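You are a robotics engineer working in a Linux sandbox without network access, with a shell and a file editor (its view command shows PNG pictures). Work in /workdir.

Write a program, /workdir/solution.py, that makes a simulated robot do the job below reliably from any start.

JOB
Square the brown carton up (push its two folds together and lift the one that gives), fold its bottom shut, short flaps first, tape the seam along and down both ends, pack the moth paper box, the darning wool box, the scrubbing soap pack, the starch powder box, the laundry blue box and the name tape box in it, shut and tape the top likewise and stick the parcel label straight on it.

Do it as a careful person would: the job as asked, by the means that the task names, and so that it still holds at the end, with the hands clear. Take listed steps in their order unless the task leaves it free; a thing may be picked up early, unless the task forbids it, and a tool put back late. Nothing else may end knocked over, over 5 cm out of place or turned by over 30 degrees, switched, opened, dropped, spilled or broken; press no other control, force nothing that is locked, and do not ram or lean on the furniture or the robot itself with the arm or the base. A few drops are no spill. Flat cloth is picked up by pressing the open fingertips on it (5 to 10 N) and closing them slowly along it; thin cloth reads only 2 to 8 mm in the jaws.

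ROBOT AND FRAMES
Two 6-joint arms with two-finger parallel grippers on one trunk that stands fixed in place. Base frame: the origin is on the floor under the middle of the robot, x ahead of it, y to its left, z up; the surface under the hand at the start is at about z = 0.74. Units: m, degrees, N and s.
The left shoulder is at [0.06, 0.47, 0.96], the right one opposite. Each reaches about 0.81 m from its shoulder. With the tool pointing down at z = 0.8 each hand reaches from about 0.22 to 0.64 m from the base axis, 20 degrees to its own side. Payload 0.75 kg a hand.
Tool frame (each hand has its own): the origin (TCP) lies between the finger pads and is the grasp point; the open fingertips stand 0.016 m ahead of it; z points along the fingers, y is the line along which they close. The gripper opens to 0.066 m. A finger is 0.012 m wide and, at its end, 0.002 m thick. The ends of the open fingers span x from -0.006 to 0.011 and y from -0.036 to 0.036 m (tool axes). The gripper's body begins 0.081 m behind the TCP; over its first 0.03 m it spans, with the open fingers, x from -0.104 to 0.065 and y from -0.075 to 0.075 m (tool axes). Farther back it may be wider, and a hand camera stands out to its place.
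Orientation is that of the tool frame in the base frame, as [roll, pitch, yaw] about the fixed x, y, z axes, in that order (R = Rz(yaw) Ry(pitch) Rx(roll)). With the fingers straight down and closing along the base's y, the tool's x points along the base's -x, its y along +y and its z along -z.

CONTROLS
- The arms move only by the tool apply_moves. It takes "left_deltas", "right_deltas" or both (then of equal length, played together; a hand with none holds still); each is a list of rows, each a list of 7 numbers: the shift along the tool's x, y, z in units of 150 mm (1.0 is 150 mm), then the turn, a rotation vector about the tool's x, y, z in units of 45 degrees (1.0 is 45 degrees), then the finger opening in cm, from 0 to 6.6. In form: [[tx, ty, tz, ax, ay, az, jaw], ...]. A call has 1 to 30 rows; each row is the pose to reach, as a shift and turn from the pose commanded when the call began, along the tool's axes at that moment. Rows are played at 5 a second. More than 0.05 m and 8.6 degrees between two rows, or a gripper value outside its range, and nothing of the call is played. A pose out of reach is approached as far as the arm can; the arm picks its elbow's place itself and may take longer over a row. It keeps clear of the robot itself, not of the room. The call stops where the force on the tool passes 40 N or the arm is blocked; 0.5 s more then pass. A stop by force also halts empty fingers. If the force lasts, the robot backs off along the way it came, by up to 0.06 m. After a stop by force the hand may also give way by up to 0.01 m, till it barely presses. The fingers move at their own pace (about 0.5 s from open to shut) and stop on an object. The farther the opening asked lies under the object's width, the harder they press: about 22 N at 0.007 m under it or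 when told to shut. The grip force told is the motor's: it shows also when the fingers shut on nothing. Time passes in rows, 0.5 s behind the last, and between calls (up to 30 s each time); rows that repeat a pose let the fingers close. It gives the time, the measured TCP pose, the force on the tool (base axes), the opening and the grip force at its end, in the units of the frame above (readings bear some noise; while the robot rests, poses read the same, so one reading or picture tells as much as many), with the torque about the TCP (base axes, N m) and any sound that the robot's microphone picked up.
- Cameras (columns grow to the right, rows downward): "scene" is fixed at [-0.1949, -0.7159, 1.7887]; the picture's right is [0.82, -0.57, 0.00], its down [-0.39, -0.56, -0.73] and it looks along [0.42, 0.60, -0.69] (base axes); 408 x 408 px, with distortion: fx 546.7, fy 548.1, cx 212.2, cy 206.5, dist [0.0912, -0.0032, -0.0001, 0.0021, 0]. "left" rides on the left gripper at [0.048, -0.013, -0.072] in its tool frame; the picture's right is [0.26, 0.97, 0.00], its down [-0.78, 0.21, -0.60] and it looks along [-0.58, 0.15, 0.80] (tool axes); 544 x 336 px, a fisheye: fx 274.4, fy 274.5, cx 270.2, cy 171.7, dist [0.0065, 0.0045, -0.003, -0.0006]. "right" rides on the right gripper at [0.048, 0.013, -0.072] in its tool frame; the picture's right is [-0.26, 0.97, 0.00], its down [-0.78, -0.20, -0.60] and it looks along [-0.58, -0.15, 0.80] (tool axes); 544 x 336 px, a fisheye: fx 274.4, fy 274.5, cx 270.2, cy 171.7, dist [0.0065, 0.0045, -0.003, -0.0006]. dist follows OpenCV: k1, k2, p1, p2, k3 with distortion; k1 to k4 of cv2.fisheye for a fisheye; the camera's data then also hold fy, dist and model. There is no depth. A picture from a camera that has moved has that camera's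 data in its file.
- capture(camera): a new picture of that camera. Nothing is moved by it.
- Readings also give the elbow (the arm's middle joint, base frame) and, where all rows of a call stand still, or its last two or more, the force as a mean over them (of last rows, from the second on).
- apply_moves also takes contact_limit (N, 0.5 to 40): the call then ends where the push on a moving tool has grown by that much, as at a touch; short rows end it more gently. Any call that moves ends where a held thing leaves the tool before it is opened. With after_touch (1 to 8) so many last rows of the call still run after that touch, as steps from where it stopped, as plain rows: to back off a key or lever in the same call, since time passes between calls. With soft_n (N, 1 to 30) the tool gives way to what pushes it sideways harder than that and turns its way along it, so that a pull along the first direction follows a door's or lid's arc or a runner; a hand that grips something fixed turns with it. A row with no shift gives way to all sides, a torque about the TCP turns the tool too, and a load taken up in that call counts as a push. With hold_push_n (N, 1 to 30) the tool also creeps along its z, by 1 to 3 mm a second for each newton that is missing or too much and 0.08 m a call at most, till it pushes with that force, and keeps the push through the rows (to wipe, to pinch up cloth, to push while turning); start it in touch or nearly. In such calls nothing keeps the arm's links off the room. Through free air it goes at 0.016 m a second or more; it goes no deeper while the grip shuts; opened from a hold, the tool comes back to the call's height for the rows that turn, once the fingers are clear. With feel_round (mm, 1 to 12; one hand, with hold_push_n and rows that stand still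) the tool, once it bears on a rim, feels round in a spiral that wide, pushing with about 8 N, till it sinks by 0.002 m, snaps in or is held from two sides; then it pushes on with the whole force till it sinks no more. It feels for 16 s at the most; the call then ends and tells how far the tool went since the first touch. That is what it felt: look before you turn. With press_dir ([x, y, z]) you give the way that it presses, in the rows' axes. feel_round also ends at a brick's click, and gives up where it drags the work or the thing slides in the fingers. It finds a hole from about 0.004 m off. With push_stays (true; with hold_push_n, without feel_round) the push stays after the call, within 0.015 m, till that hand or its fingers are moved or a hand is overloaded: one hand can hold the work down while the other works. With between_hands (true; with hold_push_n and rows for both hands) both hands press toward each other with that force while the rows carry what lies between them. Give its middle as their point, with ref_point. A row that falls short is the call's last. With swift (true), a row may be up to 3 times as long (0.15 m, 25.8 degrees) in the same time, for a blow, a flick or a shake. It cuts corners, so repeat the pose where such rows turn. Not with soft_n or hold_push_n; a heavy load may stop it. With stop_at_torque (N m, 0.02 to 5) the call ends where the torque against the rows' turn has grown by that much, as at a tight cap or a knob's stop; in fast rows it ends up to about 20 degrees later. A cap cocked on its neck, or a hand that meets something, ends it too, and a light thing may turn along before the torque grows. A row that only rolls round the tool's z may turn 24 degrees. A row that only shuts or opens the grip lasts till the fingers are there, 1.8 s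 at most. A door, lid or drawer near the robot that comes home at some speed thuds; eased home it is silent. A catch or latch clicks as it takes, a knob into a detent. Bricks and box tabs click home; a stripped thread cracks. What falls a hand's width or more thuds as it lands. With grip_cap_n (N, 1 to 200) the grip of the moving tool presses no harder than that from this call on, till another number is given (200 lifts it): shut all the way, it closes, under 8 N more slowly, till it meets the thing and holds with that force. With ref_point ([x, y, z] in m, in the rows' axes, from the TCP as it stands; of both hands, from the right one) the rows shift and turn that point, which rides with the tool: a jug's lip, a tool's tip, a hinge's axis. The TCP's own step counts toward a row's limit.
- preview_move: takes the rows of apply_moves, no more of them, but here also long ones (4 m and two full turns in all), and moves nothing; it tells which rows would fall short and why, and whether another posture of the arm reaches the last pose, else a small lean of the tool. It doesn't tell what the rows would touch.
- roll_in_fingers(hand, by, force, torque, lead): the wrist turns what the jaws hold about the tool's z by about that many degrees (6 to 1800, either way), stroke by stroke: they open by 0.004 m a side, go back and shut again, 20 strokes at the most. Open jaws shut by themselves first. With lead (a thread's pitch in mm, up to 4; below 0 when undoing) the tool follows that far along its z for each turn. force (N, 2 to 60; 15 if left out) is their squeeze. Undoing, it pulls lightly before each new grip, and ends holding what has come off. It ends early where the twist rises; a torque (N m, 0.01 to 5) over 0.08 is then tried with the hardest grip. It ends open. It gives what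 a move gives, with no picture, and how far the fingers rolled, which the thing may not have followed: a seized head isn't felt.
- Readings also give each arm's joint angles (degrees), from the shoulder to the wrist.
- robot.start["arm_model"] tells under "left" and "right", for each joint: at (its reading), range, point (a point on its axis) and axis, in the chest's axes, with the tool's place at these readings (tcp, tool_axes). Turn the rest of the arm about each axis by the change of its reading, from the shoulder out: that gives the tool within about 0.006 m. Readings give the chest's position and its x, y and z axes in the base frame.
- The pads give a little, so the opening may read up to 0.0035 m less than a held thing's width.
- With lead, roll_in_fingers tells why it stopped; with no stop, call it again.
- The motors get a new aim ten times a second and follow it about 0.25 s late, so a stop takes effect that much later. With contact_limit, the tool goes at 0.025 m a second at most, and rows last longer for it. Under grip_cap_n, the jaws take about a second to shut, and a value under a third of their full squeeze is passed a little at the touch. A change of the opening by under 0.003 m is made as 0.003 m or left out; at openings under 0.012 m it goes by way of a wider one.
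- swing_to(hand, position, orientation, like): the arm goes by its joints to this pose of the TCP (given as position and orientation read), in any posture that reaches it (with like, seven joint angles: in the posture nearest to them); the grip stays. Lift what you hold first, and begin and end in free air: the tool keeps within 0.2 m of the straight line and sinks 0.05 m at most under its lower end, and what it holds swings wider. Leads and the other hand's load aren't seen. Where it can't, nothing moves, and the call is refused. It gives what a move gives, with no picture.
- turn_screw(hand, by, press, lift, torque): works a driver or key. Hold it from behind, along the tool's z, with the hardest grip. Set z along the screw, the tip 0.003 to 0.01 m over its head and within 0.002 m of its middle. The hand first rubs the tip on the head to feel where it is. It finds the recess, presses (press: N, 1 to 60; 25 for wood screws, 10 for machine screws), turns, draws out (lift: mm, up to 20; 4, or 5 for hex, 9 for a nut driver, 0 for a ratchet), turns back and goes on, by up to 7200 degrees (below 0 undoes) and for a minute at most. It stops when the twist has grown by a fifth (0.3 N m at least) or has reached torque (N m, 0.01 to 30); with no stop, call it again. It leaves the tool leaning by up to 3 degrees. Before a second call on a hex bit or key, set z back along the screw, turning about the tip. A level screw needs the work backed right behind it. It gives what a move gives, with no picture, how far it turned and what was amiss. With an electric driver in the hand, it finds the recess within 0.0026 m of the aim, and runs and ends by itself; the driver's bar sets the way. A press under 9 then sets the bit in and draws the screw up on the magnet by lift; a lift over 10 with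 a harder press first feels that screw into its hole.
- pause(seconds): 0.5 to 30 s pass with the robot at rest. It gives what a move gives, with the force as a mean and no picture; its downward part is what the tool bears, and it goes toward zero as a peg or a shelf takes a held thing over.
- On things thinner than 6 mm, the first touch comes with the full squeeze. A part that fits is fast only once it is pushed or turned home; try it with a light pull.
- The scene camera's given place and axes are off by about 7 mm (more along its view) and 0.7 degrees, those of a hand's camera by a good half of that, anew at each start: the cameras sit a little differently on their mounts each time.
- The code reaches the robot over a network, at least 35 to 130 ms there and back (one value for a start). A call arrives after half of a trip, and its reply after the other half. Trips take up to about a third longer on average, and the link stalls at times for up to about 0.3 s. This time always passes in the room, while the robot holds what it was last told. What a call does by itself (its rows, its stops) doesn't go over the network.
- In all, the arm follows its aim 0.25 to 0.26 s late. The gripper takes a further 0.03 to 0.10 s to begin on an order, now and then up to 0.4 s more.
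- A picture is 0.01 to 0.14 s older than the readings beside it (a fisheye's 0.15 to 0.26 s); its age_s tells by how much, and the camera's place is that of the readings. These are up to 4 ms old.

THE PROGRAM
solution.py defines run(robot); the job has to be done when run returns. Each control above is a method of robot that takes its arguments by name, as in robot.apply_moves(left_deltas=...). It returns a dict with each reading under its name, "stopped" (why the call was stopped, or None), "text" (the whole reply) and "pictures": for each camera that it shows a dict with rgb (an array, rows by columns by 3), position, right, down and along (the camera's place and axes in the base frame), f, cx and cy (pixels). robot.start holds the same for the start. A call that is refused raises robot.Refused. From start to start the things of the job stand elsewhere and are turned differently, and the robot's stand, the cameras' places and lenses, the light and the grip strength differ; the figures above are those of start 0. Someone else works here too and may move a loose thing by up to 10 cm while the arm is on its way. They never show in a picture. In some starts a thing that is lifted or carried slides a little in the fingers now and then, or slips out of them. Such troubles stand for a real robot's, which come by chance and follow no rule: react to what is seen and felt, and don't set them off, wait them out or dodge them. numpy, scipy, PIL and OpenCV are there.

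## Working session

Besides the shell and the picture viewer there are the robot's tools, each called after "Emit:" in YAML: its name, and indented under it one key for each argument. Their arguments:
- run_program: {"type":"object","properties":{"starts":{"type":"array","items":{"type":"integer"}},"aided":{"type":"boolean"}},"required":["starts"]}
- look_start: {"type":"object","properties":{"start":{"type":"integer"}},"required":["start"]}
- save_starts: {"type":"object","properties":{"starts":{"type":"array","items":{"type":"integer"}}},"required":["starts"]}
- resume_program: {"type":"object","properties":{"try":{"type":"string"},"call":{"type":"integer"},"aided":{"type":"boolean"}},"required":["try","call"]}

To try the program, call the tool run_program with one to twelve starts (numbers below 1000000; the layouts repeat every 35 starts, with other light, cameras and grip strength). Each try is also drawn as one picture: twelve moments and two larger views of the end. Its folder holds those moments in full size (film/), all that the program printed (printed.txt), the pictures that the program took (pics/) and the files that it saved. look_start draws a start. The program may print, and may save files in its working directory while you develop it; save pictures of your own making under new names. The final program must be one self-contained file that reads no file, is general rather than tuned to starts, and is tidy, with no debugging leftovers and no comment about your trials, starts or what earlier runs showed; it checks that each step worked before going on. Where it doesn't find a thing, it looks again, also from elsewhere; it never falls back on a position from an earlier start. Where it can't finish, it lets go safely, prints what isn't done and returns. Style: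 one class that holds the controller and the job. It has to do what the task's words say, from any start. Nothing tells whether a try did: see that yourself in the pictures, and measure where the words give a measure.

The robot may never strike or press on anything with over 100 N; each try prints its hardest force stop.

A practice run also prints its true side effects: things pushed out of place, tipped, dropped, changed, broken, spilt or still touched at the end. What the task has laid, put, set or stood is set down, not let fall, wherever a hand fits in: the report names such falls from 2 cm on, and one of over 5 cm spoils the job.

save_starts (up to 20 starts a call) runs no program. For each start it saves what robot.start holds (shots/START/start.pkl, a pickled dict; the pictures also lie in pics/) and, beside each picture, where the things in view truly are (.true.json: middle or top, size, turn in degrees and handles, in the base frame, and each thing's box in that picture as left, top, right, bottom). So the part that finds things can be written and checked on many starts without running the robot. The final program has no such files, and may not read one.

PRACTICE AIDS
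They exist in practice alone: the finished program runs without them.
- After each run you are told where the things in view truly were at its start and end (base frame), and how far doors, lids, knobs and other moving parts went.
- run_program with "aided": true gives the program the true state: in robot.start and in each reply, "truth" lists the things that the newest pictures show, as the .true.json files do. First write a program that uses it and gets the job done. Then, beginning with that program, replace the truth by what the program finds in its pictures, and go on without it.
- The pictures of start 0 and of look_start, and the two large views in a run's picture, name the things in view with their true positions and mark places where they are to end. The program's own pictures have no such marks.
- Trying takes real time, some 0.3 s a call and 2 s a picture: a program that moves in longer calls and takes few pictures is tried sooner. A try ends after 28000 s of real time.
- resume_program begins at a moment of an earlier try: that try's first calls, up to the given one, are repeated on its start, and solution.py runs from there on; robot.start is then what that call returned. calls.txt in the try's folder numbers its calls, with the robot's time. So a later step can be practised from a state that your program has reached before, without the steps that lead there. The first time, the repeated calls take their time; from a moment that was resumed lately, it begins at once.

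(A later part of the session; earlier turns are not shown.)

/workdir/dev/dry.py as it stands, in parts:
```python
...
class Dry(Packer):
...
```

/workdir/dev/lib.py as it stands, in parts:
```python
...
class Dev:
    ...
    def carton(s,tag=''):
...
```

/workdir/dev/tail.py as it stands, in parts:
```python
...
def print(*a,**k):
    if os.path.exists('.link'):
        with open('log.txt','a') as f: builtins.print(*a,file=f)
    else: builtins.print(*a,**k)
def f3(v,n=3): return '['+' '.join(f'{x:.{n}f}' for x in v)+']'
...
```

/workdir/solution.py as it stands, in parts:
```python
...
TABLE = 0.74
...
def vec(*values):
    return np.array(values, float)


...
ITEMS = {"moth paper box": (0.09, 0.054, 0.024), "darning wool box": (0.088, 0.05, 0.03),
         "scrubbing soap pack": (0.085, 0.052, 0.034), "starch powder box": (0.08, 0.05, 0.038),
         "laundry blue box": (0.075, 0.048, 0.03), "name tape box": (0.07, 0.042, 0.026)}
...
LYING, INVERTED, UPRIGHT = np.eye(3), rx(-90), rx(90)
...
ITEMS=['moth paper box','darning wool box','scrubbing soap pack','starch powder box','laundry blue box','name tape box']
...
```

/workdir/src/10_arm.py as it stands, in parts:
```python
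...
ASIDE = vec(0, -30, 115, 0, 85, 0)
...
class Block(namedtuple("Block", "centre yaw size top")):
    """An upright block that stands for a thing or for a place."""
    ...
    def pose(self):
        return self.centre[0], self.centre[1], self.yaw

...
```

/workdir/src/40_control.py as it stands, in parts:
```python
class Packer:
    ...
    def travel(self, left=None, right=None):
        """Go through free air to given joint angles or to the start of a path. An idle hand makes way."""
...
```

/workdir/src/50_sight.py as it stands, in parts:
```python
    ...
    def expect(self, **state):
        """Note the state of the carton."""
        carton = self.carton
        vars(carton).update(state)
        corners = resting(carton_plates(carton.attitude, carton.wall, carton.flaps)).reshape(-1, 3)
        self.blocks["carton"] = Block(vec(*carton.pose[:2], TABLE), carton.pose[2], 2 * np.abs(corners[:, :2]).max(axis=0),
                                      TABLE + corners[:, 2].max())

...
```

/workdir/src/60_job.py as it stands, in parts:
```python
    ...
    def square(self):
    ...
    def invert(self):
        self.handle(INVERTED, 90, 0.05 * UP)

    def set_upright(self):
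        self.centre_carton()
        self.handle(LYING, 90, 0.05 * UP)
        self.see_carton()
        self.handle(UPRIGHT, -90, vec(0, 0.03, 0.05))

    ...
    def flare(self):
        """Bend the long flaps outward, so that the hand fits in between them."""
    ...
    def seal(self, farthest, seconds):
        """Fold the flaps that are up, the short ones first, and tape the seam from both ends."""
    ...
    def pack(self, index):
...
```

```bash
cd /workdir && python3 - <<'E'
__name__='x'
exec(open('dev/dry.py').read())
for n in range(35):
    d=Dry(n); d.travel(ASIDE,ASIDE); d.w={}; p=d.carton.pose.copy()
    for k in list(ITEMS)+[GUN]: d.blocks.pop(k)
    d.square(); d.invert()
    if d.w: print(n,f3(p,2),*[f'{k.split("/")[-1]}={v}' for k,v in d.w.items()])
print(sorted([f3(Dry(n).carton.pose,2) for n in range(35)],key=lambda s:float(s.split()[1])))
for bx in (.385,.40):
    d=Dry(5); d.bench[0]=bx; d.travel(ASIDE,ASIDE); d.w={}
    for k in list(ITEMS)[1:]: d.blocks.pop(k)
    d.blocks[GUN]=d.blocks[GUN]._replace(centre=vec(.6,-.36,TABLE)); d.expect(pose=d.bench.copy(),wall=90,attitude=INVERTED)
    d.seal(148,4); d.carton.flaps[0]=90; d.set_upright(); d.flare()
    for i in range(6):
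        d.blocks[list(ITEMS)[i]]=Block(vec(.45,.42,TABLE),-20,list(ITEMS.values())[i][1][:2],TABLE+.03); d.blocks.pop(list(ITEMS)[0]) if i and list(ITEMS)[0] in d.blocks else 0; d.pack(i)
    d.seal(130,25); print(bx,d.rows,*d.ev,*[f'{k}={v}' for k,v in d.w.items() if 'gun' not in k and 'release' not in k])
E
```

```text
0 [0.39 0.21 -58.00] prise:rreach=-625 prise:rlim2=-3 prise:ljump=-35 prise:l-self=-5 prise:l-stand=-9 swing:rreach=-614 swing:rlim2=-2 swing:l-self=-5 swing:l-stand=-9 swing:llim6=-2 overbend:llim6=-1 travel:l-self=-18 travel:rlim2=-2 handle:rreach=-618 handle:rlim2=-9 handle:l-self=-22
17 [0.50 -0.05 -90.00] overbend:lreach=-610
19 [0.40 0.07 -54.00] prise:ljump=-38 prise:l-stand=-6 swing:l-stand=-6 swing:ljump=-33 swing:llim6=-4 overbend:llim6=-3 overbend:ljump=-83 travel:rlim5=1 travel:rlim2=-2 handle:rreach=-613 handle:rlim2=-9
27 [0.45 0.05 -65.00] handle:rlim2=1
34 [0.45 -0.10 -90.00] overbend:lreach=-609
['[0.45 -0.10 -90.00]', '[0.37 -0.08 -80.00]', '[0.37 -0.07 -83.00]', '[0.32 -0.06 -87.00]', '[0.40 -0.05 -90.00]', '[0.50 -0.05 -90.00]', '[0.42 -0.04 -90.00]', '[0.49 -0.03 -90.00]', '[0.40 -0.03 -94.00]', '[0.36 -0.02 -83.00]', '[0.42 -0.01 -79.00]', '[0.39 -0.01 -75.00]', '[0.42 -0.01 -92.00]', '[0.45 0.00 -90.00]', '[0.44 -0.00 -88.00]', '[0.45 0.00 -90.00]', '[0.45 0.00 -90.00]', '[0.39 0.01 -84.00]', '[0.46 0.01 -93.00]', '[0.40 0.03 -84.00]', '[0.46 0.03 -74.00]', '[0.40 0.05 -87.00]', '[0.45 0.05 -90.00]', '[0.45 0.05 -65.00]', '[0.43 0.05 -67.00]', '[0.46 0.06 -99.00]', '[0.45 0.06 -94.00]', '[0.41 0.07 -92.00]', '[0.42 0.07 -87.00]', '[0.40 0.07 -54.00]', '[0.45 0.10 -90.00]', '[0.40 0.10 -90.00]', '[0.40 0.10 -90.00]', '[0.43 0.18 -72.00]', '[0.39 0.21 -58.00]']
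0.385 3045 tapR tapR motL darL scrL staL lauL namL tapR tapR fold_long_flaps/fold:l-other=-2 fold_long_flaps/fold:r-other=-2
0.4 3025 tapR tapR motL darL scrL staL lauL namL tapR tapR fold_long_flaps/fold:l-other=-2 fold_long_flaps/fold:r-other=-2
```

```bash
cd /workdir && wc -l src/*.py dev/*.py && cat src/00_head.py src/10_arm.py
```

```text
   110 src/00_head.py
   163 src/10_arm.py
   198 src/20_camera.py
    89 src/30_models.py
    69 src/35_poses.py
   215 src/40_control.py
   151 src/50_sight.py
   446 src/60_job.py
    61 dev/dry.py
     1 dev/exp.py
   251 dev/exp_old.py
    23 dev/lay.py
   243 dev/lib.py
    18 dev/mont.py
    31 dev/off.py
    73 dev/tail.py
    23 dev/truepose.py
  2165 total
"""Square up, tape, pack, shut and label a carton with two arms."""
import itertools
from collections import namedtuple
from types import SimpleNamespace

import cv2
import numpy as np
from scipy.spatial.distance import cdist
from scipy.spatial.transform import Rotation

HANDS = ("left", "right")
OTHER = {"left": "right", "right": "left"}
X, Y, UP = np.eye(3)
ZERO = np.zeros(3)
TABLE, BOARD_TOP = 0.74, 1.07

# A waypoint: TCP position, tool axes, opening (cm) and wanted push (N). None keeps the last value.
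Aim = namedtuple("Aim", "p R jaw push", defaults=(None, None, None, None))


class Failed(Exception):
    """A step of the job did not work."""


# ---------------------------------------------------------------- geometry

def vec(*values):
    return np.array(values, float)


def unit(v):
    return np.asarray(v, float) / np.linalg.norm(v)


def turn(axis, degrees):
    return cv2.Rodrigues(unit(axis) * np.radians(degrees))[0]


def rx(degrees):
    return turn((1, 0, 0), degrees)


def ry(degrees):
    return turn((0, 1, 0), degrees)


def rz(degrees):
    return turn((0, 0, 1), degrees)


def rotvec(R):
    """Rotation vector in degrees."""
    return np.degrees(Rotation.from_matrix(R).as_rotvec())


def from_rotvec(degrees):
    return cv2.Rodrigues(np.radians(np.asarray(degrees, float)))[0]


def axes(z, y):
    """Tool axes with the fingers along z, closing as nearly as possible along y."""
    z = unit(z)
    y = unit(y - z * np.dot(y, z))
    return np.column_stack([np.cross(y, z), y, z])


def sind(degrees):
    return np.sin(np.radians(degrees))


def cosd(degrees):
    return np.cos(np.radians(degrees))


def wrap(degrees, period=360):
    return (degrees + period / 2) % period - period / 2


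def heading(v):
    return np.degrees(np.arctan2(v[1], v[0]))


def aim(point, R, offset, jaw=None, push=None):
    """The waypoint that puts the tool's point `offset` at `point`."""
    return Aim(point - R @ np.asarray(offset, float), R, jaw, push)


def placed(path, x, y, yaw):
    """Waypoints given in the frame of a thing that stands on the table, in the base frame."""
    if not isinstance(path, Aim):
        return [placed(point, x, y, yaw) for point in path]
    R = rz(yaw)
    return Aim(R @ path.p + (x, y, TABLE), R @ path.R, path.jaw, R @ (ZERO if path.push is None else path.push))


def raised(point, height, jaw=None):
    return point._replace(p=point.p + height * UP, jaw=point.jaw if jaw is None else jaw)


def pair(stages):
    """The two hands' paths from stages that hold a waypoint for each."""
    return [list(path) for path in zip(*stages)]


def leaning(degrees):
    """Tool axes with the fingers down and toward +x, the hand's camera on the +x side."""
    return axes(vec(sind(degrees), 0, -cosd(degrees)), -Y)


DOWN = axes(-UP, Y)


# ---------------------------------------------------------------- arm model

SIDE = {"left": -1, "right": 1}
SHOULDER = {hand: vec(0.06, -0.47 * side, 0.96) for hand, side in SIDE.items()}
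UPPER_ARM, FOREARM, WRIST_TO_TCP, ELBOW_OFFSET = 0.3059, 0.3, 0.2, 11.31
REACH = 0.601
JOINT_MIN, JOINT_MAX = vec(-175, -104, 2, -175, -105, -175), vec(175, 70, 178, 175, 126, 175)
JOINT_STIFFNESS = vec(86, 290, 300, 45, 93, 20)
JOINT_FRICTION, FRICTION_PER_SAG = vec(0.28, 0.21, 0.57, 0.19, 0.2, 0.41), vec(0, 0.45, 0, 1, 0, 0)
SLACK = vec(1.5, 1.8, 1.45, 0.4, 0.2, 0.5)  # share of the friction that a small reversal has to overcome


def links(hand, q):
    """TCP, tool axes, elbow, wrist and the six joint axes."""
    side = SIDE[hand]
    waist = rz(side * q[0])
    elbow = SHOULDER[hand] + waist @ ry(q[1] + ELBOW_OFFSET)[:, 2] * UPPER_ARM
    forearm = waist @ ry(q[1] + q[2])
    wrist = elbow + forearm[:, 2] * FOREARM
    rolled = forearm @ rz(side * q[3])
    R = rolled @ ry(q[4]) @ rz(side * q[5])
    hinges = np.array([side * UP, waist[:, 1], waist[:, 1], side * forearm[:, 2], rolled[:, 1], side * R[:, 2]])
    return wrist + R[:, 2] * WRIST_TO_TCP, R, elbow, wrist, hinges


def forward(hand, q):
    return links(hand, q)[:2]


def stretch(hand, p, R):
    """Distance from the shoulder to the wrist."""
    return np.linalg.norm(p - R[:, 2] * WRIST_TO_TCP - SHOULDER[hand])


def postures(hand, p, R):
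    """Both wrist postures for a pose; a pose out of reach is drawn in."""
    side = SIDE[hand]
    w = p - R[:, 2] * WRIST_TO_TCP - SHOULDER[hand]
    d = np.clip(np.linalg.norm(w), 0.06, REACH)
    waist, dip = heading(w), np.degrees(np.arctan2(np.hypot(w[0], w[1]), w[2]))
    upper = np.degrees(np.arccos((UPPER_ARM ** 2 + d * d - FOREARM ** 2) / (2 * UPPER_ARM * d)))
    lower = np.degrees(np.arccos((FOREARM ** 2 + d * d - UPPER_ARM ** 2) / (2 * FOREARM * d)))
    shoulder = dip - upper - ELBOW_OFFSET
    M = (rz(waist) @ ry(dip + lower)).T @ R
    bend = np.degrees(np.arccos(np.clip(M[2, 2], -1, 1)))
    roll, twist = heading(M[:, 2]), np.degrees(np.arctan2(M[2, 1], -M[2, 0]))
    return [vec(side * waist, shoulder, dip + lower - shoulder, side * wrap(roll + flip), sign * bend,
                side * wrap(twist + flip)) for sign, flip in ((1, 0), (-1, 180))]


def nearest(hand, q, p, R):
    """The joint angles for a pose that follow on from q."""
    return min((q + wrap(other - q) for other in postures(hand, p, R)), key=lambda other: np.abs(other - q).sum())


def margin(q):
    return min((q - JOINT_MIN).min(), (JOINT_MAX - q).min())


def ease(hand, start, path):
    """How well the arm follows a path from these joint angles: 1 is with ease, below 0 it cannot."""
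    q, least = start, 1.0
    for a, b in zip([path[0], *path], path):
        spin = rotvec(a.R.T @ b.R)
        count = 1 + int(max(np.linalg.norm(b.p - a.p) / 0.04, np.linalg.norm(spin) / 12))
        for t in np.arange(1, count + 1) / count:
            p, R = a.p + t * (b.p - a.p), a.R @ from_rotvec(t * spin)
            q = nearest(hand, q, p, R)
            least = min(least, margin(q) / 10, (abs(q[4]) - 6) / 10, (REACH - 0.002 - stretch(hand, p, R)) / 0.02)
    return least


def posture(hand, path):
    """The ease of a path and the joint angles to begin it with; the wrist bent forward is preferred."""
    options = []
    for q in postures(hand, path[0].p, path[0].R):
        options.append((ease(hand, q, path), q))
        if options[-1][0] > 0.8:
            break
    return max(options, key=lambda option: option[0] + 0.1 * (option[1][4] > 0))


def yielding(hand, q, force, offset=(0, 0, 0)):
    """How far the joints give, in degrees, to a force on the tool's point `offset`."""
    p, R, elbow, wrist, hinges = links(hand, q)
    levers = p + R @ np.asarray(offset, float) - np.array([SHOULDER[hand]] * 2 + [elbow] + [wrist] * 3)
    return np.degrees(np.cross(hinges, levers) @ force / JOINT_STIFFNESS)


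def sag(hand, q):
    """How far the joints give, in degrees, to the arm's own weight."""
    _, R, elbow, wrist, hinges = links(hand, q)
    shoulder, z = SHOULDER[hand], R[:, 2]
    levers = np.array([UP, 0.86 * (elbow - shoulder) + 2.06 * (wrist - shoulder) + 0.25 * z,
                       1.74 * (wrist - elbow), 0.5 * z, 0.37 * z, UP])
    return np.einsum("ij,ij->i", hinges, np.cross(levers, -UP))


# Points of the hand in its tool frame: the tip of the shut fingers, one finger's outside, and the rest.
TIP, TIP_EDGE = vec(0.0025, 0, 0.016), vec(-0.003, 0, 0.016)
FINGER = np.array([(x, y, z) for xs, y, z in (((-0.003, 0.008), 0.002, 0.016), ((-0.013, 0.015), 0.015, -0.015),
                                              ((-0.022, 0.025), 0.024, -0.04)) for x in xs])
PALM = np.array([(x, y, z) for x in (-0.034, 0.019) for y in (-0.075, 0, 0.075) for z in (-0.072, -0.105)]
                + [(x, y, z) for x, zs in ((-0.104, (-0.087, -0.13)), (0.065, (-0.065, -0.1)))
                   for y in (-0.025, 0.025) for z in zs]
                + [(x, y, z) for x in (-0.03, 0.03) for y in (-0.035, 0.035) for z in (-0.16, -0.23)])
NOTHING = np.zeros((0, 3))
READY = vec(0, -25, 110)
ASIDE = vec(0, -30, 115, 0, 85, 0)
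JOINT_SWEEP = vec(1, 1, 1, 0.5, 0.5, 0.25)


def body(hand, q, jaw, held=NOTHING):
    """Points on the underside of the forearm (the first six), on the hand and on what it holds."""
    p, R, elbow, wrist, _ = links(hand, q)
    finger = FINGER + (0, jaw / 200, 0)
    return np.vstack([elbow + np.arange(6)[:, None] * (wrist - elbow) / 5 - 0.035 * UP,
                      p + np.vstack([finger, finger * (1, -1, 1), PALM, held]) @ R.T])


def clearances(hand, points, blocks):
    """How far an arm's points stay from its own shoulder and from each block."""
    return np.array([np.linalg.norm(points[6:] - SHOULDER[hand], axis=1).min() - 0.11,
                     *(block.distances(points).min() for block in blocks)])


def merit(hand, path, blocks):
    """How well an arm follows a path among blocks: 1 is with ease, below 0 it cannot."""
    if max(stretch(hand, point.p, point.R) for point in path) > REACH:
        return -1
    least, q = posture(hand, path)
    for point in path if least > 0 else []:
        q = nearest(hand, q, point.p, point.R)
        least = min(least, clearances(hand, body(hand, q, point.jaw or 0), blocks).min() / 0.008)
    return least


def sweep(change):
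    """A measure of how far a change of the joints moves the hand."""
    return np.abs(change * JOINT_SWEEP).max(axis=-1)


class Block(namedtuple("Block", "centre yaw size top")):
    """An upright block that stands for a thing or for a place."""

    @property
    def pose(self):
        return self.centre[0], self.centre[1], self.yaw

    def distances(self, points):
        cos, sin = cosd(self.yaw), sind(self.yaw)
        flat = np.abs((points[:, :2] - self.centre[:2]) @ ((cos, -sin), (sin, cos))) - np.divide(self.size, 2)
        outside = np.column_stack([flat, points[:, 2] - self.top])
        return np.linalg.norm(np.maximum(outside, 0), axis=1) + np.minimum(outside.max(axis=1), 0)

    def footprint(self):
        along, across = np.meshgrid(*(np.linspace(-size / 2, size / 2, 2 + int(size / 0.025)) for size in self.size))
        return np.column_stack([along.ravel(), across.ravel(), 0 * along.ravel()]) @ rz(self.yaw).T + (*self.centre[:2], 0)

    def gap(self, other):
        return other.distances(self.footprint()).min()
```

```bash
cd /workdir && cat src/20_camera.py src/30_models.py src/35_poses.py
```

```text
# ---------------------------------------------------------------- hand cameras

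# How far an arm may truly be from its readings: six joints (degrees), its camera's place (mm) and axes (degrees).
FAULT_SPREAD = vec(2, 0.7, 1, 4, 2.5, 3, 3, 3, 3, 0.3, 0.3, 0.3)
GRID = np.s_[2::4, 2::4]


def grown(mask, size):
    return cv2.dilate(mask.astype(np.uint8), np.ones((size, size), np.uint8)) > 0


def shrunk(mask, size):
    return ~grown(~mask, size)


def hulls(mask):
    """The mask with each of its patches filled out to its convex hull."""
    filled = np.zeros(mask.shape, np.uint8)
    for contour in cv2.findContours(mask.astype(np.uint8), cv2.RETR_EXTERNAL, cv2.CHAIN_APPROX_SIMPLE)[0]:
        hull = cv2.convexHull(contour)
        cv2.fillPoly(filled, [hull if cv2.contourArea(hull) < 3 * cv2.contourArea(contour) else contour], 1)
    return filled > 0


def colours(rgb):
    """Masks of the things' colours, and of the dark grey of the robot, which may hide them."""
    h, s, v = cv2.split(cv2.cvtColor(cv2.GaussianBlur(rgb.astype(np.float32) / 255, (3, 3), 0.7), cv2.COLOR_RGB2HSV))

    def tone(first, last, saturation, value=0.2):
        return ((h - first) % 360 < (last - first) % 360) & (s > saturation) & (v > value)

    green, white, red = tone(80, 180, 0.09), (s < 0.16) & (v > 0.62), tone(350, 14, 0.45)
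    vivid = green & (s > (np.median(s[green]) if green.any() else 0.2) + 0.11)
    printed = {"green": vivid, "purple": tone(245, 300, 0.2), "blue": tone(195, 240, 0.3), "red": red,
               "yellow": tone(42, 80, 0.65) | tone(47, 80, 0.52) | tone(56, 80, 0.38), "pink": tone(315, 2, 0.17, 0.3) & ~red}
    _, panels, stats, _ = cv2.connectedComponentsWithStats(np.uint8(white | (s < 0.3) & (v > 0.7) & ~green), connectivity=4)
    masks = {"table": green & ~vivid, "white": white & ~green, "tape": tone(20, 42, 0.62, 0.25),
             "grey": grown(shrunk((v < 0.56) & ((s < 0.27) | (s * v < 0.09)) & ~green | (v < 0.15), 5), 5)}
    dark = (v < 0.2) & ~tone(80, 180, 0.09, 0.13)
    for name, mask in printed.items():
        core = shrunk(mask, 3)
        touching = np.bincount(panels[grown(core, 7)], minlength=len(stats))
        own = touching > 1.2 * np.sqrt(stats[:, cv2.CC_STAT_AREA])
        masks[name] = hulls(mask | (panels > 0) & own[panels] | dark & grown(core, 11))
    masks["carton"] = tone(24, 60, 0.24, 0.27) & ~masks["yellow"]
    return masks


def view_of(hand, q, picture):
    """A picture with its camera's place in the tool frame; q are the joint angles as they read."""
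    p, R = forward(hand, q)
    camera = Rotation.from_matrix(np.column_stack([picture[key] for key in ("right", "down", "along")])).as_matrix()
    view = SimpleNamespace(hand=hand, q=q, eye=R.T @ (picture["position"] - p), mount=R.T @ camera, patches={},
                           lens=np.array([[picture["f"], 0, picture["cx"]], [0, picture["fy"], picture["cy"]], [0, 0, 1]]),
                           dist=np.asarray(picture["dist"], float), masks=colours(picture["rgb"]))
    rows, columns = np.indices(picture["rgb"].shape[:2])
    view.rays = rays(view, np.stack([columns[GRID], rows[GRID]], axis=-1))
    return view


def place(view, fault):
    """Set the true place and axes of the view's camera."""
    p, R = forward(view.hand, view.q + fault[:6])
    view.origin, view.axes = p + R @ (view.eye + fault[6:9] / 1000), R @ from_rotvec(fault[9:]) @ view.mount
    return view


def rays(view, pixels):
    """Directions of pixels in the camera's axes."""
    flat = cv2.fisheye.undistortPoints(np.asarray(pixels, float).reshape(-1, 1, 2), view.lens, view.dist)[:, 0]
    directions = np.column_stack([flat, np.ones(len(flat))])
    return directions / np.linalg.norm(directions, axis=1, keepdims=True)


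def project(view, points):
    """Pixels of points given in the base frame."""
    x, y, z = np.moveaxis((np.asarray(points) - view.origin) @ view.axes, -1, 0)
    radius = np.hypot(x, y) + 1e-12
    angle = np.minimum(np.arctan2(radius, z), 1.5)
    scale = angle * np.polyval([*view.dist[::-1], 1], angle ** 2) / radius
    return np.stack([x * scale, y * scale], axis=-1) * np.diag(view.lens)[:2] + view.lens[:2, 2]


def shows(view, colour, points):
    """Which points show a colour, and which can be seen at all."""
    column, row = np.moveaxis(np.rint(project(view, points)).astype(int), -1, 0)
    height, width = view.masks[colour].shape
    inside = (column >= 0) & (column < width) & (row >= 0) & (row < height)
    column, row = column * inside, row * inside
    return inside & view.masks[colour][row, column], inside & ~view.masks["grey"][row, column]


def patches(view, colour):
    """A colour's patches: their areas and middles, the grid cells they fill and the rays along their borders.

    Borders are left out where the robot or the picture's edge cuts a patch off."""
    if colour not in view.patches:
        mask = shrunk(grown(view.masks[colour], 3), 3).astype(np.uint8)
        cut = np.pad(grown(view.masks["grey"] & (colour != "white"), 7)[3:-3, 3:-3], 3, constant_values=True)
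        found, filled = SimpleNamespace(middles=[], border=NOTHING), np.zeros_like(mask)
        for contour in cv2.findContours(mask, cv2.RETR_EXTERNAL, cv2.CHAIN_APPROX_NONE)[0]:
            area, contour = cv2.contourArea(contour), contour[:, 0]
            if area > 50:
                along = np.roll(contour, -2, axis=0) - np.roll(contour, 2, axis=0)
                outward = along[:, ::-1] * (-1, 1) / (np.linalg.norm(along, axis=1, keepdims=True) + 1e-9)
                border = rays(view, contour + 0.45 * outward)
                found.middles.append((area, unit(border.mean(axis=0))))
                found.border = np.vstack([found.border, border[~cut[contour[:, 1], contour[:, 0]]][::2]])
                cv2.drawContours(filled, [contour], 0, 1, cv2.FILLED)
        found.cells = filled[GRID].ravel() > 0
        view.patches[colour] = found
    return view.patches[colour]


def beyond(view, solids, directions):
    """How many pixels the rays pass outside the silhouette of some convex solids; negative inside."""
    distances = []
    for corners in solids:
        corners = (corners - view.origin) @ view.axes
        middle = unit(corners.mean(axis=0))
        flat = corners[:, :2] - np.outer(corners @ middle, middle[:2])
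        hull = corners[cv2.convexHull(np.float32(flat / np.maximum(corners @ middle, 1e-3)[:, None]), returnPoints=False)[:, 0]]
        planes = np.cross(hull, np.roll(hull, -1, axis=0))
        planes /= np.linalg.norm(planes, axis=1, keepdims=True) * -np.sign(planes.sum(axis=0) @ middle) + 1e-15
        distances.append((directions @ planes.T).max(axis=1))
    return np.min(distances, axis=0) * view.lens[0, 0]


def adjust(residuals, start, spread, scales):
    """Robust least squares on pixel residuals, held near `start` by the given spreads."""
    x = np.array(start, float)
    for scale in scales:
        now = residuals(x)
        slopes = np.column_stack([(residuals(x + step) - now) / 0.01 for step in np.diag(0.01 * spread)])
        weighted = slopes.T * (0.1 / scale ** 2 / (1 + (now / (2 * scale)) ** 2) ** 2)
        x -= spread * np.linalg.solve(weighted @ slopes + np.eye(len(x)), weighted @ now + (x - start) / spread)
    return x


def agreement(views, colour, solids):
    """From 0 to 1: how well a colour fills the silhouette of the solids, and no more."""
    inside, around = [], []
    for view in views:
        cells, distances = patches(view, colour).cells, beyond(view, solids, view.rays)
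        hidden = view.masks["grey"][GRID].ravel() & (colour != "white")
        inside.append(cells[(distances < -1.5) & ~hidden])
        around.append(cells[(distances > 1.5) & (distances < 7) & ~hidden])
    inside, around = np.concatenate(inside), np.concatenate(around)
    return inside.sum() / (len(inside) + 1) * (~around).sum() / (len(around) + 1)


def fit(views, colour, shape, starts, spread, enough=0.9):
    """The best agreement and the values for which `shape` gives it, tried from several starts."""
    best = -1, None
    for x in starts:
        for gate, scales in ((45, (24, 16, 12, 8)), (20, (8, 4, 4)), (7, (2, 2, 1, 1))):
            solids, borders = shape(x), [patches(view, colour).border for view in views]
            borders = [border[np.abs(beyond(view, solids, border)) < gate] for view, border in zip(views, borders)]

            def residuals(values):
                moved = shape(values)
                return np.concatenate([beyond(view, moved, border) for view, border in zip(views, borders)])

            x = adjust(residuals, x, spread, scales)
        best = max(best, (agreement(views, colour, shape(x)), x), key=lambda pair: pair[0])
        if best[0] > enough:
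            break
    return best


def spots(views, colour, height, count=3):
    """Where on the table the largest patches of a colour lie, taken at some height above it."""
    found = []
    for view in views:
        for area, middle in patches(view, colour).middles:
            ray = view.axes @ middle
            reach = (TABLE + height - view.origin[2]) / min(ray[2], -1e-3)
            x, y, _ = view.origin + reach * ray
            if 0.2 < x < 0.8 and abs(y) < 0.85:
                found.append((area * min(reach, 0.5) ** 2, x, y))
    return [(x, y) for _, x, y in sorted(found, reverse=True)[:count]]


MAP = np.stack(np.meshgrid(np.arange(0.1, 0.95, 0.005), np.arange(-0.9, 0.9, 0.005), [TABLE], indexing="ij"), -1)[:, :, 0]


def chart(views, colour):
    """For each cell of the table's plane, the share of the views that see a colour there."""
    hits, seen = np.sum([shows(view, colour, MAP) for view in views], axis=0)
    return hits / np.maximum(seen, 1)


def largest(mask):
    """The points of the map in its largest connected patch."""
    _, labels, stats, _ = cv2.connectedComponentsWithStats(mask.astype(np.uint8))
    return MAP[labels == 1 + stats[1:, cv2.CC_STAT_AREA].argmax()] if mask.any() else NOTHING


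# ---------------------------------------------------------------- the things' shapes

ITEMS = {"moth paper box": ("green", (0.09, 0.054, 0.024)), "darning wool box": ("purple", (0.088, 0.05, 0.03)),
         "scrubbing soap pack": ("yellow", (0.085, 0.052, 0.034)), "starch powder box": ("pink", (0.08, 0.05, 0.038)),
         "laundry blue box": ("blue", (0.075, 0.048, 0.03)), "name tape box": ("red", (0.07, 0.042, 0.026))}
GUN, LABEL = "tape gun", "parcel label"
CUBE = np.array(list(itertools.product((0, 1), repeat=3)), float)
LONG, SHORT, HEIGHT, FLAP, CARD = 0.24, 0.17, 0.101, 0.0855, 0.0035
LABEL_SIZE, FEEDER_TOP = (0.114, 0.076), 0.075
# The carton's axes run along its long walls, from its bottom to its top, and from its front to its back wall.
# Its attitude is its turn about the first of them, starting from how it lies at first.
LYING, INVERTED, UPRIGHT = 0, -90, 90
BOTTOM, TOP = 0, 1
LONG_FLAPS, SHORT_FLAPS = np.s_[0::2], np.s_[1::2]


def cuboid(size, centre=(0, 0, 0)):
    return (CUBE - 0.5) * size + centre


def carton_plates(attitude, wall, flaps):
    """Walls and flaps of the carton about its middle; flaps holds four angles for each end."""
    long_side, short_side, axis = vec(LONG, 0, 0), SHORT * vec(cosd(wall), 0, sind(wall)), vec(0, 1, 0)
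    corner, plates = -(long_side + short_side) / 2, []
    for index, side in enumerate((long_side, short_side, -long_side, -short_side)):
        along = unit(side)
        out = vec(along[2], 0, -along[0])
        plates.append(corner - axis * HEIGHT / 2 + CUBE @ [side, axis * HEIGHT, out * CARD])
        for end, angle in zip((-axis, axis), flaps[:, index]):
            hinge = corner + along * 0.004 + out * CARD / 2 + end * (HEIGHT / 2 - CARD * (index % 2))
            reach, face = end * cosd(angle) - out * sind(angle), out * cosd(angle) + end * sind(angle)
            plates.append(hinge - face * CARD / 2 + CUBE @ [side - along * 0.008, reach * FLAP, face * CARD])
        corner = corner + side
    return np.array(plates) @ rx(attitude).T


def resting(solids):
    return solids - UP * solids[..., 2].min()


def set_down(solids, x, y, yaw):
    R = rz(yaw)
    return [corners @ R.T + (x, y, TABLE) for corners in solids]


# The red parts of the gun as it lies on its side, nose along x: its handle and the hub of its roll.
GUN_SHAPE = [cuboid((0.1275, 0.02, 0.03), (-0.0897, -0.0176, 0.028)),
             np.array([(0.034 + 0.0357 * cosd(a), 0.009 + 0.0357 * sind(a), 0.053) for a in range(0, 360, 15)])]
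GUN_SIZE = (0.307, 0.125, 0.058)
LABEL_SHAPE = [cuboid((*LABEL_SIZE, 0.0005), (0, 0, FEEDER_TOP))]


def forms(name):
    """A thing's colour, and its solids and size for each way in which it may rest."""
    if name == GUN:
        return "red", [(GUN_SHAPE, GUN_SIZE)]
    if name == LABEL:
        return "white", [(LABEL_SHAPE, (*LABEL_SIZE, FEEDER_TOP))]
    colour, (length, width, height) = ITEMS[name]
    return colour, [([resting(cuboid(size))], size) for size in ((length, width, height), (length, height, width))]


def in_plain_sight(view, colour, solids):
    """Whether each of the solids is near and shows most of itself."""
    for corners in solids:
        middle = corners.mean(axis=0)
        if np.linalg.norm(middle - view.origin) > 0.55 or shows(view, colour, middle + 0.7 * (corners - middle))[0].mean() < 0.6:
            return False
    return True


def recognise(views, name, expected=None):
    """The block of a thing that the views show, or None."""
    colour, options = forms(name)
    best = 0.7, None
    for solids, size in options:
        starts = [vec(*expected.pose)] if expected else []
        starts += [vec(x, y, yaw) for x, y in spots(views, colour, 0.7 * size[2], 3 + len(views) // 2)
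                   for yaw in range(0, 360 if name == GUN else 180, 45)]
        score, x = fit(views, colour, lambda x: set_down(solids, *x), starts, vec(0.03, 0.03, 30))
        if score > best[0] and any(in_plain_sight(view, colour, set_down(solids, *x)) for view in views):
            near = expected.yaw if expected and name in ITEMS else 0
            yaw = near + wrap(x[2] - near, 360 if name == GUN else 180)
            best = score, Block(vec(*x[:2], TABLE), yaw, size[:2], TABLE + size[2])
        if best[0] > 0.85:
            break
    return best[1]


# ---------------------------------------------------------------- the hands' poses at the things
# All are in the frame of the thing: on the table under its middle, x along its length. Those at the carton
# are for the left hand at its -x end; turned by 180 degrees they serve the right hand.

def squeeze_aim(hand, attitude, roll, hold, height, gap=0.0, force=0.0):
    """Open fingers on a short wall; `hold` is their place on it in the carton's axes."""
    side = rz(180 * HANDS.index(hand))
    tilt = np.interp(attitude, (INVERTED, LYING, UPRIGHT), (10, 0, 17))
    point = rx(attitude) @ hold + height * UP - side @ X * (LONG / 2 + CARD + gap)
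    return aim(point, rx(attitude + roll) @ side @ ry(tilt) @ axes(X, Y), TIP, 4.5, side @ X * force)


def short_flap_aim(hinge, angle, radius=0.06, force=0.0):
    """The shut fingertips on the outside of a short flap."""
    outside = vec(-cosd(angle), 0, sind(angle))
    point = vec(0.0015 - LONG / 2, 0, hinge) + radius * vec(sind(angle), 0, cosd(angle)) + 0.004 * outside
    return aim(point, leaning(np.interp(angle, (120, 150), (20, 3))), TIP, 0, -outside * force)


def long_flap_aim(hinge, angle, side, force=0.0, gap=0.0):
    """The shut fingers on the far long flap, outside it (side 1) or inside (-1).

    Their flank bears on its edge while it is steep, their tips on its face after that."""
    along, face = vec(0, -sind(angle), cosd(angle)), side * vec(0, cosd(angle), sind(angle))
    on_edge = FLAP * along + 0.02 * (X - UP) + side * (0.016 + gap) * Y
    on_face = 0.06 * along + 0.003 * face
    point = vec(0, SHORT / 2 - 0.0015, hinge) + on_edge + np.clip((side * angle - 35) / 45, 0, 1) * (on_face - on_edge)
    return aim(point, leaning(45), TIP, 0, -force * vec(0, 0.6 * face[1], max(face[2], 0.3)))


def couple_aims(azimuth, distance, lever, height):
    """Two fingertips on opposite walls, off their middles; the left one's wall faces `azimuth`."""
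    point = rz(azimuth) @ vec(distance, lever, 0)
    return [aim(side * point + height * UP, axes(vec(0, -side, -1), side * X), TIP, 0) for side in (1, -1)]


# Held by its handle, the gun sinks nose down till the handle lies on the camera's housing.
GUN_GRIP, GUN_DROOP = Aim(vec(-0.055, -0.0175, 0.026), DOWN, 5.0), 41
GUN_IN_TOOL = ry(GUN_DROOP) @ DOWN
GUN_ROLLER = GUN_IN_TOOL @ vec(0.201, -0.0335, 0)


def roller_aim(x, z, slope, push=ZERO):
    """The gun's roller on the line of the seam; it travels toward -x, the handle `slope` degrees up from there."""
    nose, flank = vec(cosd(slope), 0, -sind(slope)), vec(sind(slope), 0, cosd(slope))
    return aim(vec(x, 0, z), np.column_stack([nose, flank, np.cross(nose, flank)]) @ GUN_IN_TOOL.T, GUN_ROLLER, 0, push)


def item_grip(block, lean, offset=0.0, flip=0):
    """Fingers across an item, `offset` along it and leaning toward its -x end, or the other way round."""
    depth = min(0.02, block.top - TABLE - 0.009)
    point = aim(vec(offset, 0, block.top - TABLE - depth), ry(-lean) @ DOWN, TIP)
    return Aim(rz(flip) @ point.p, rz(flip) @ point.R, min(6.6, 100 * block.size[1] + 2.2))


# The items' places in the carton, in the order of the job: along it, across it, and the items underneath.
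SLOTS = ((0.05, -1, ()), (-0.05, -1, ()), (0.05, 1, ()), (-0.05, 1, ()), (0.0, -1, (0, 1)), (0.0, 1, (2, 3)))


def packing_grip(hand, block, slot, flip):
    """The grip that keeps a hand clear of the carton's ends at an item's place."""
    along = -SIDE[hand] * slot[0]
    return item_grip(block, 15 + 140 * along, -0.4 * along, flip)


def way_in(grip, pose):
    return placed([raised(grip, 0.09), raised(grip, 0.035), grip], *pose)
```

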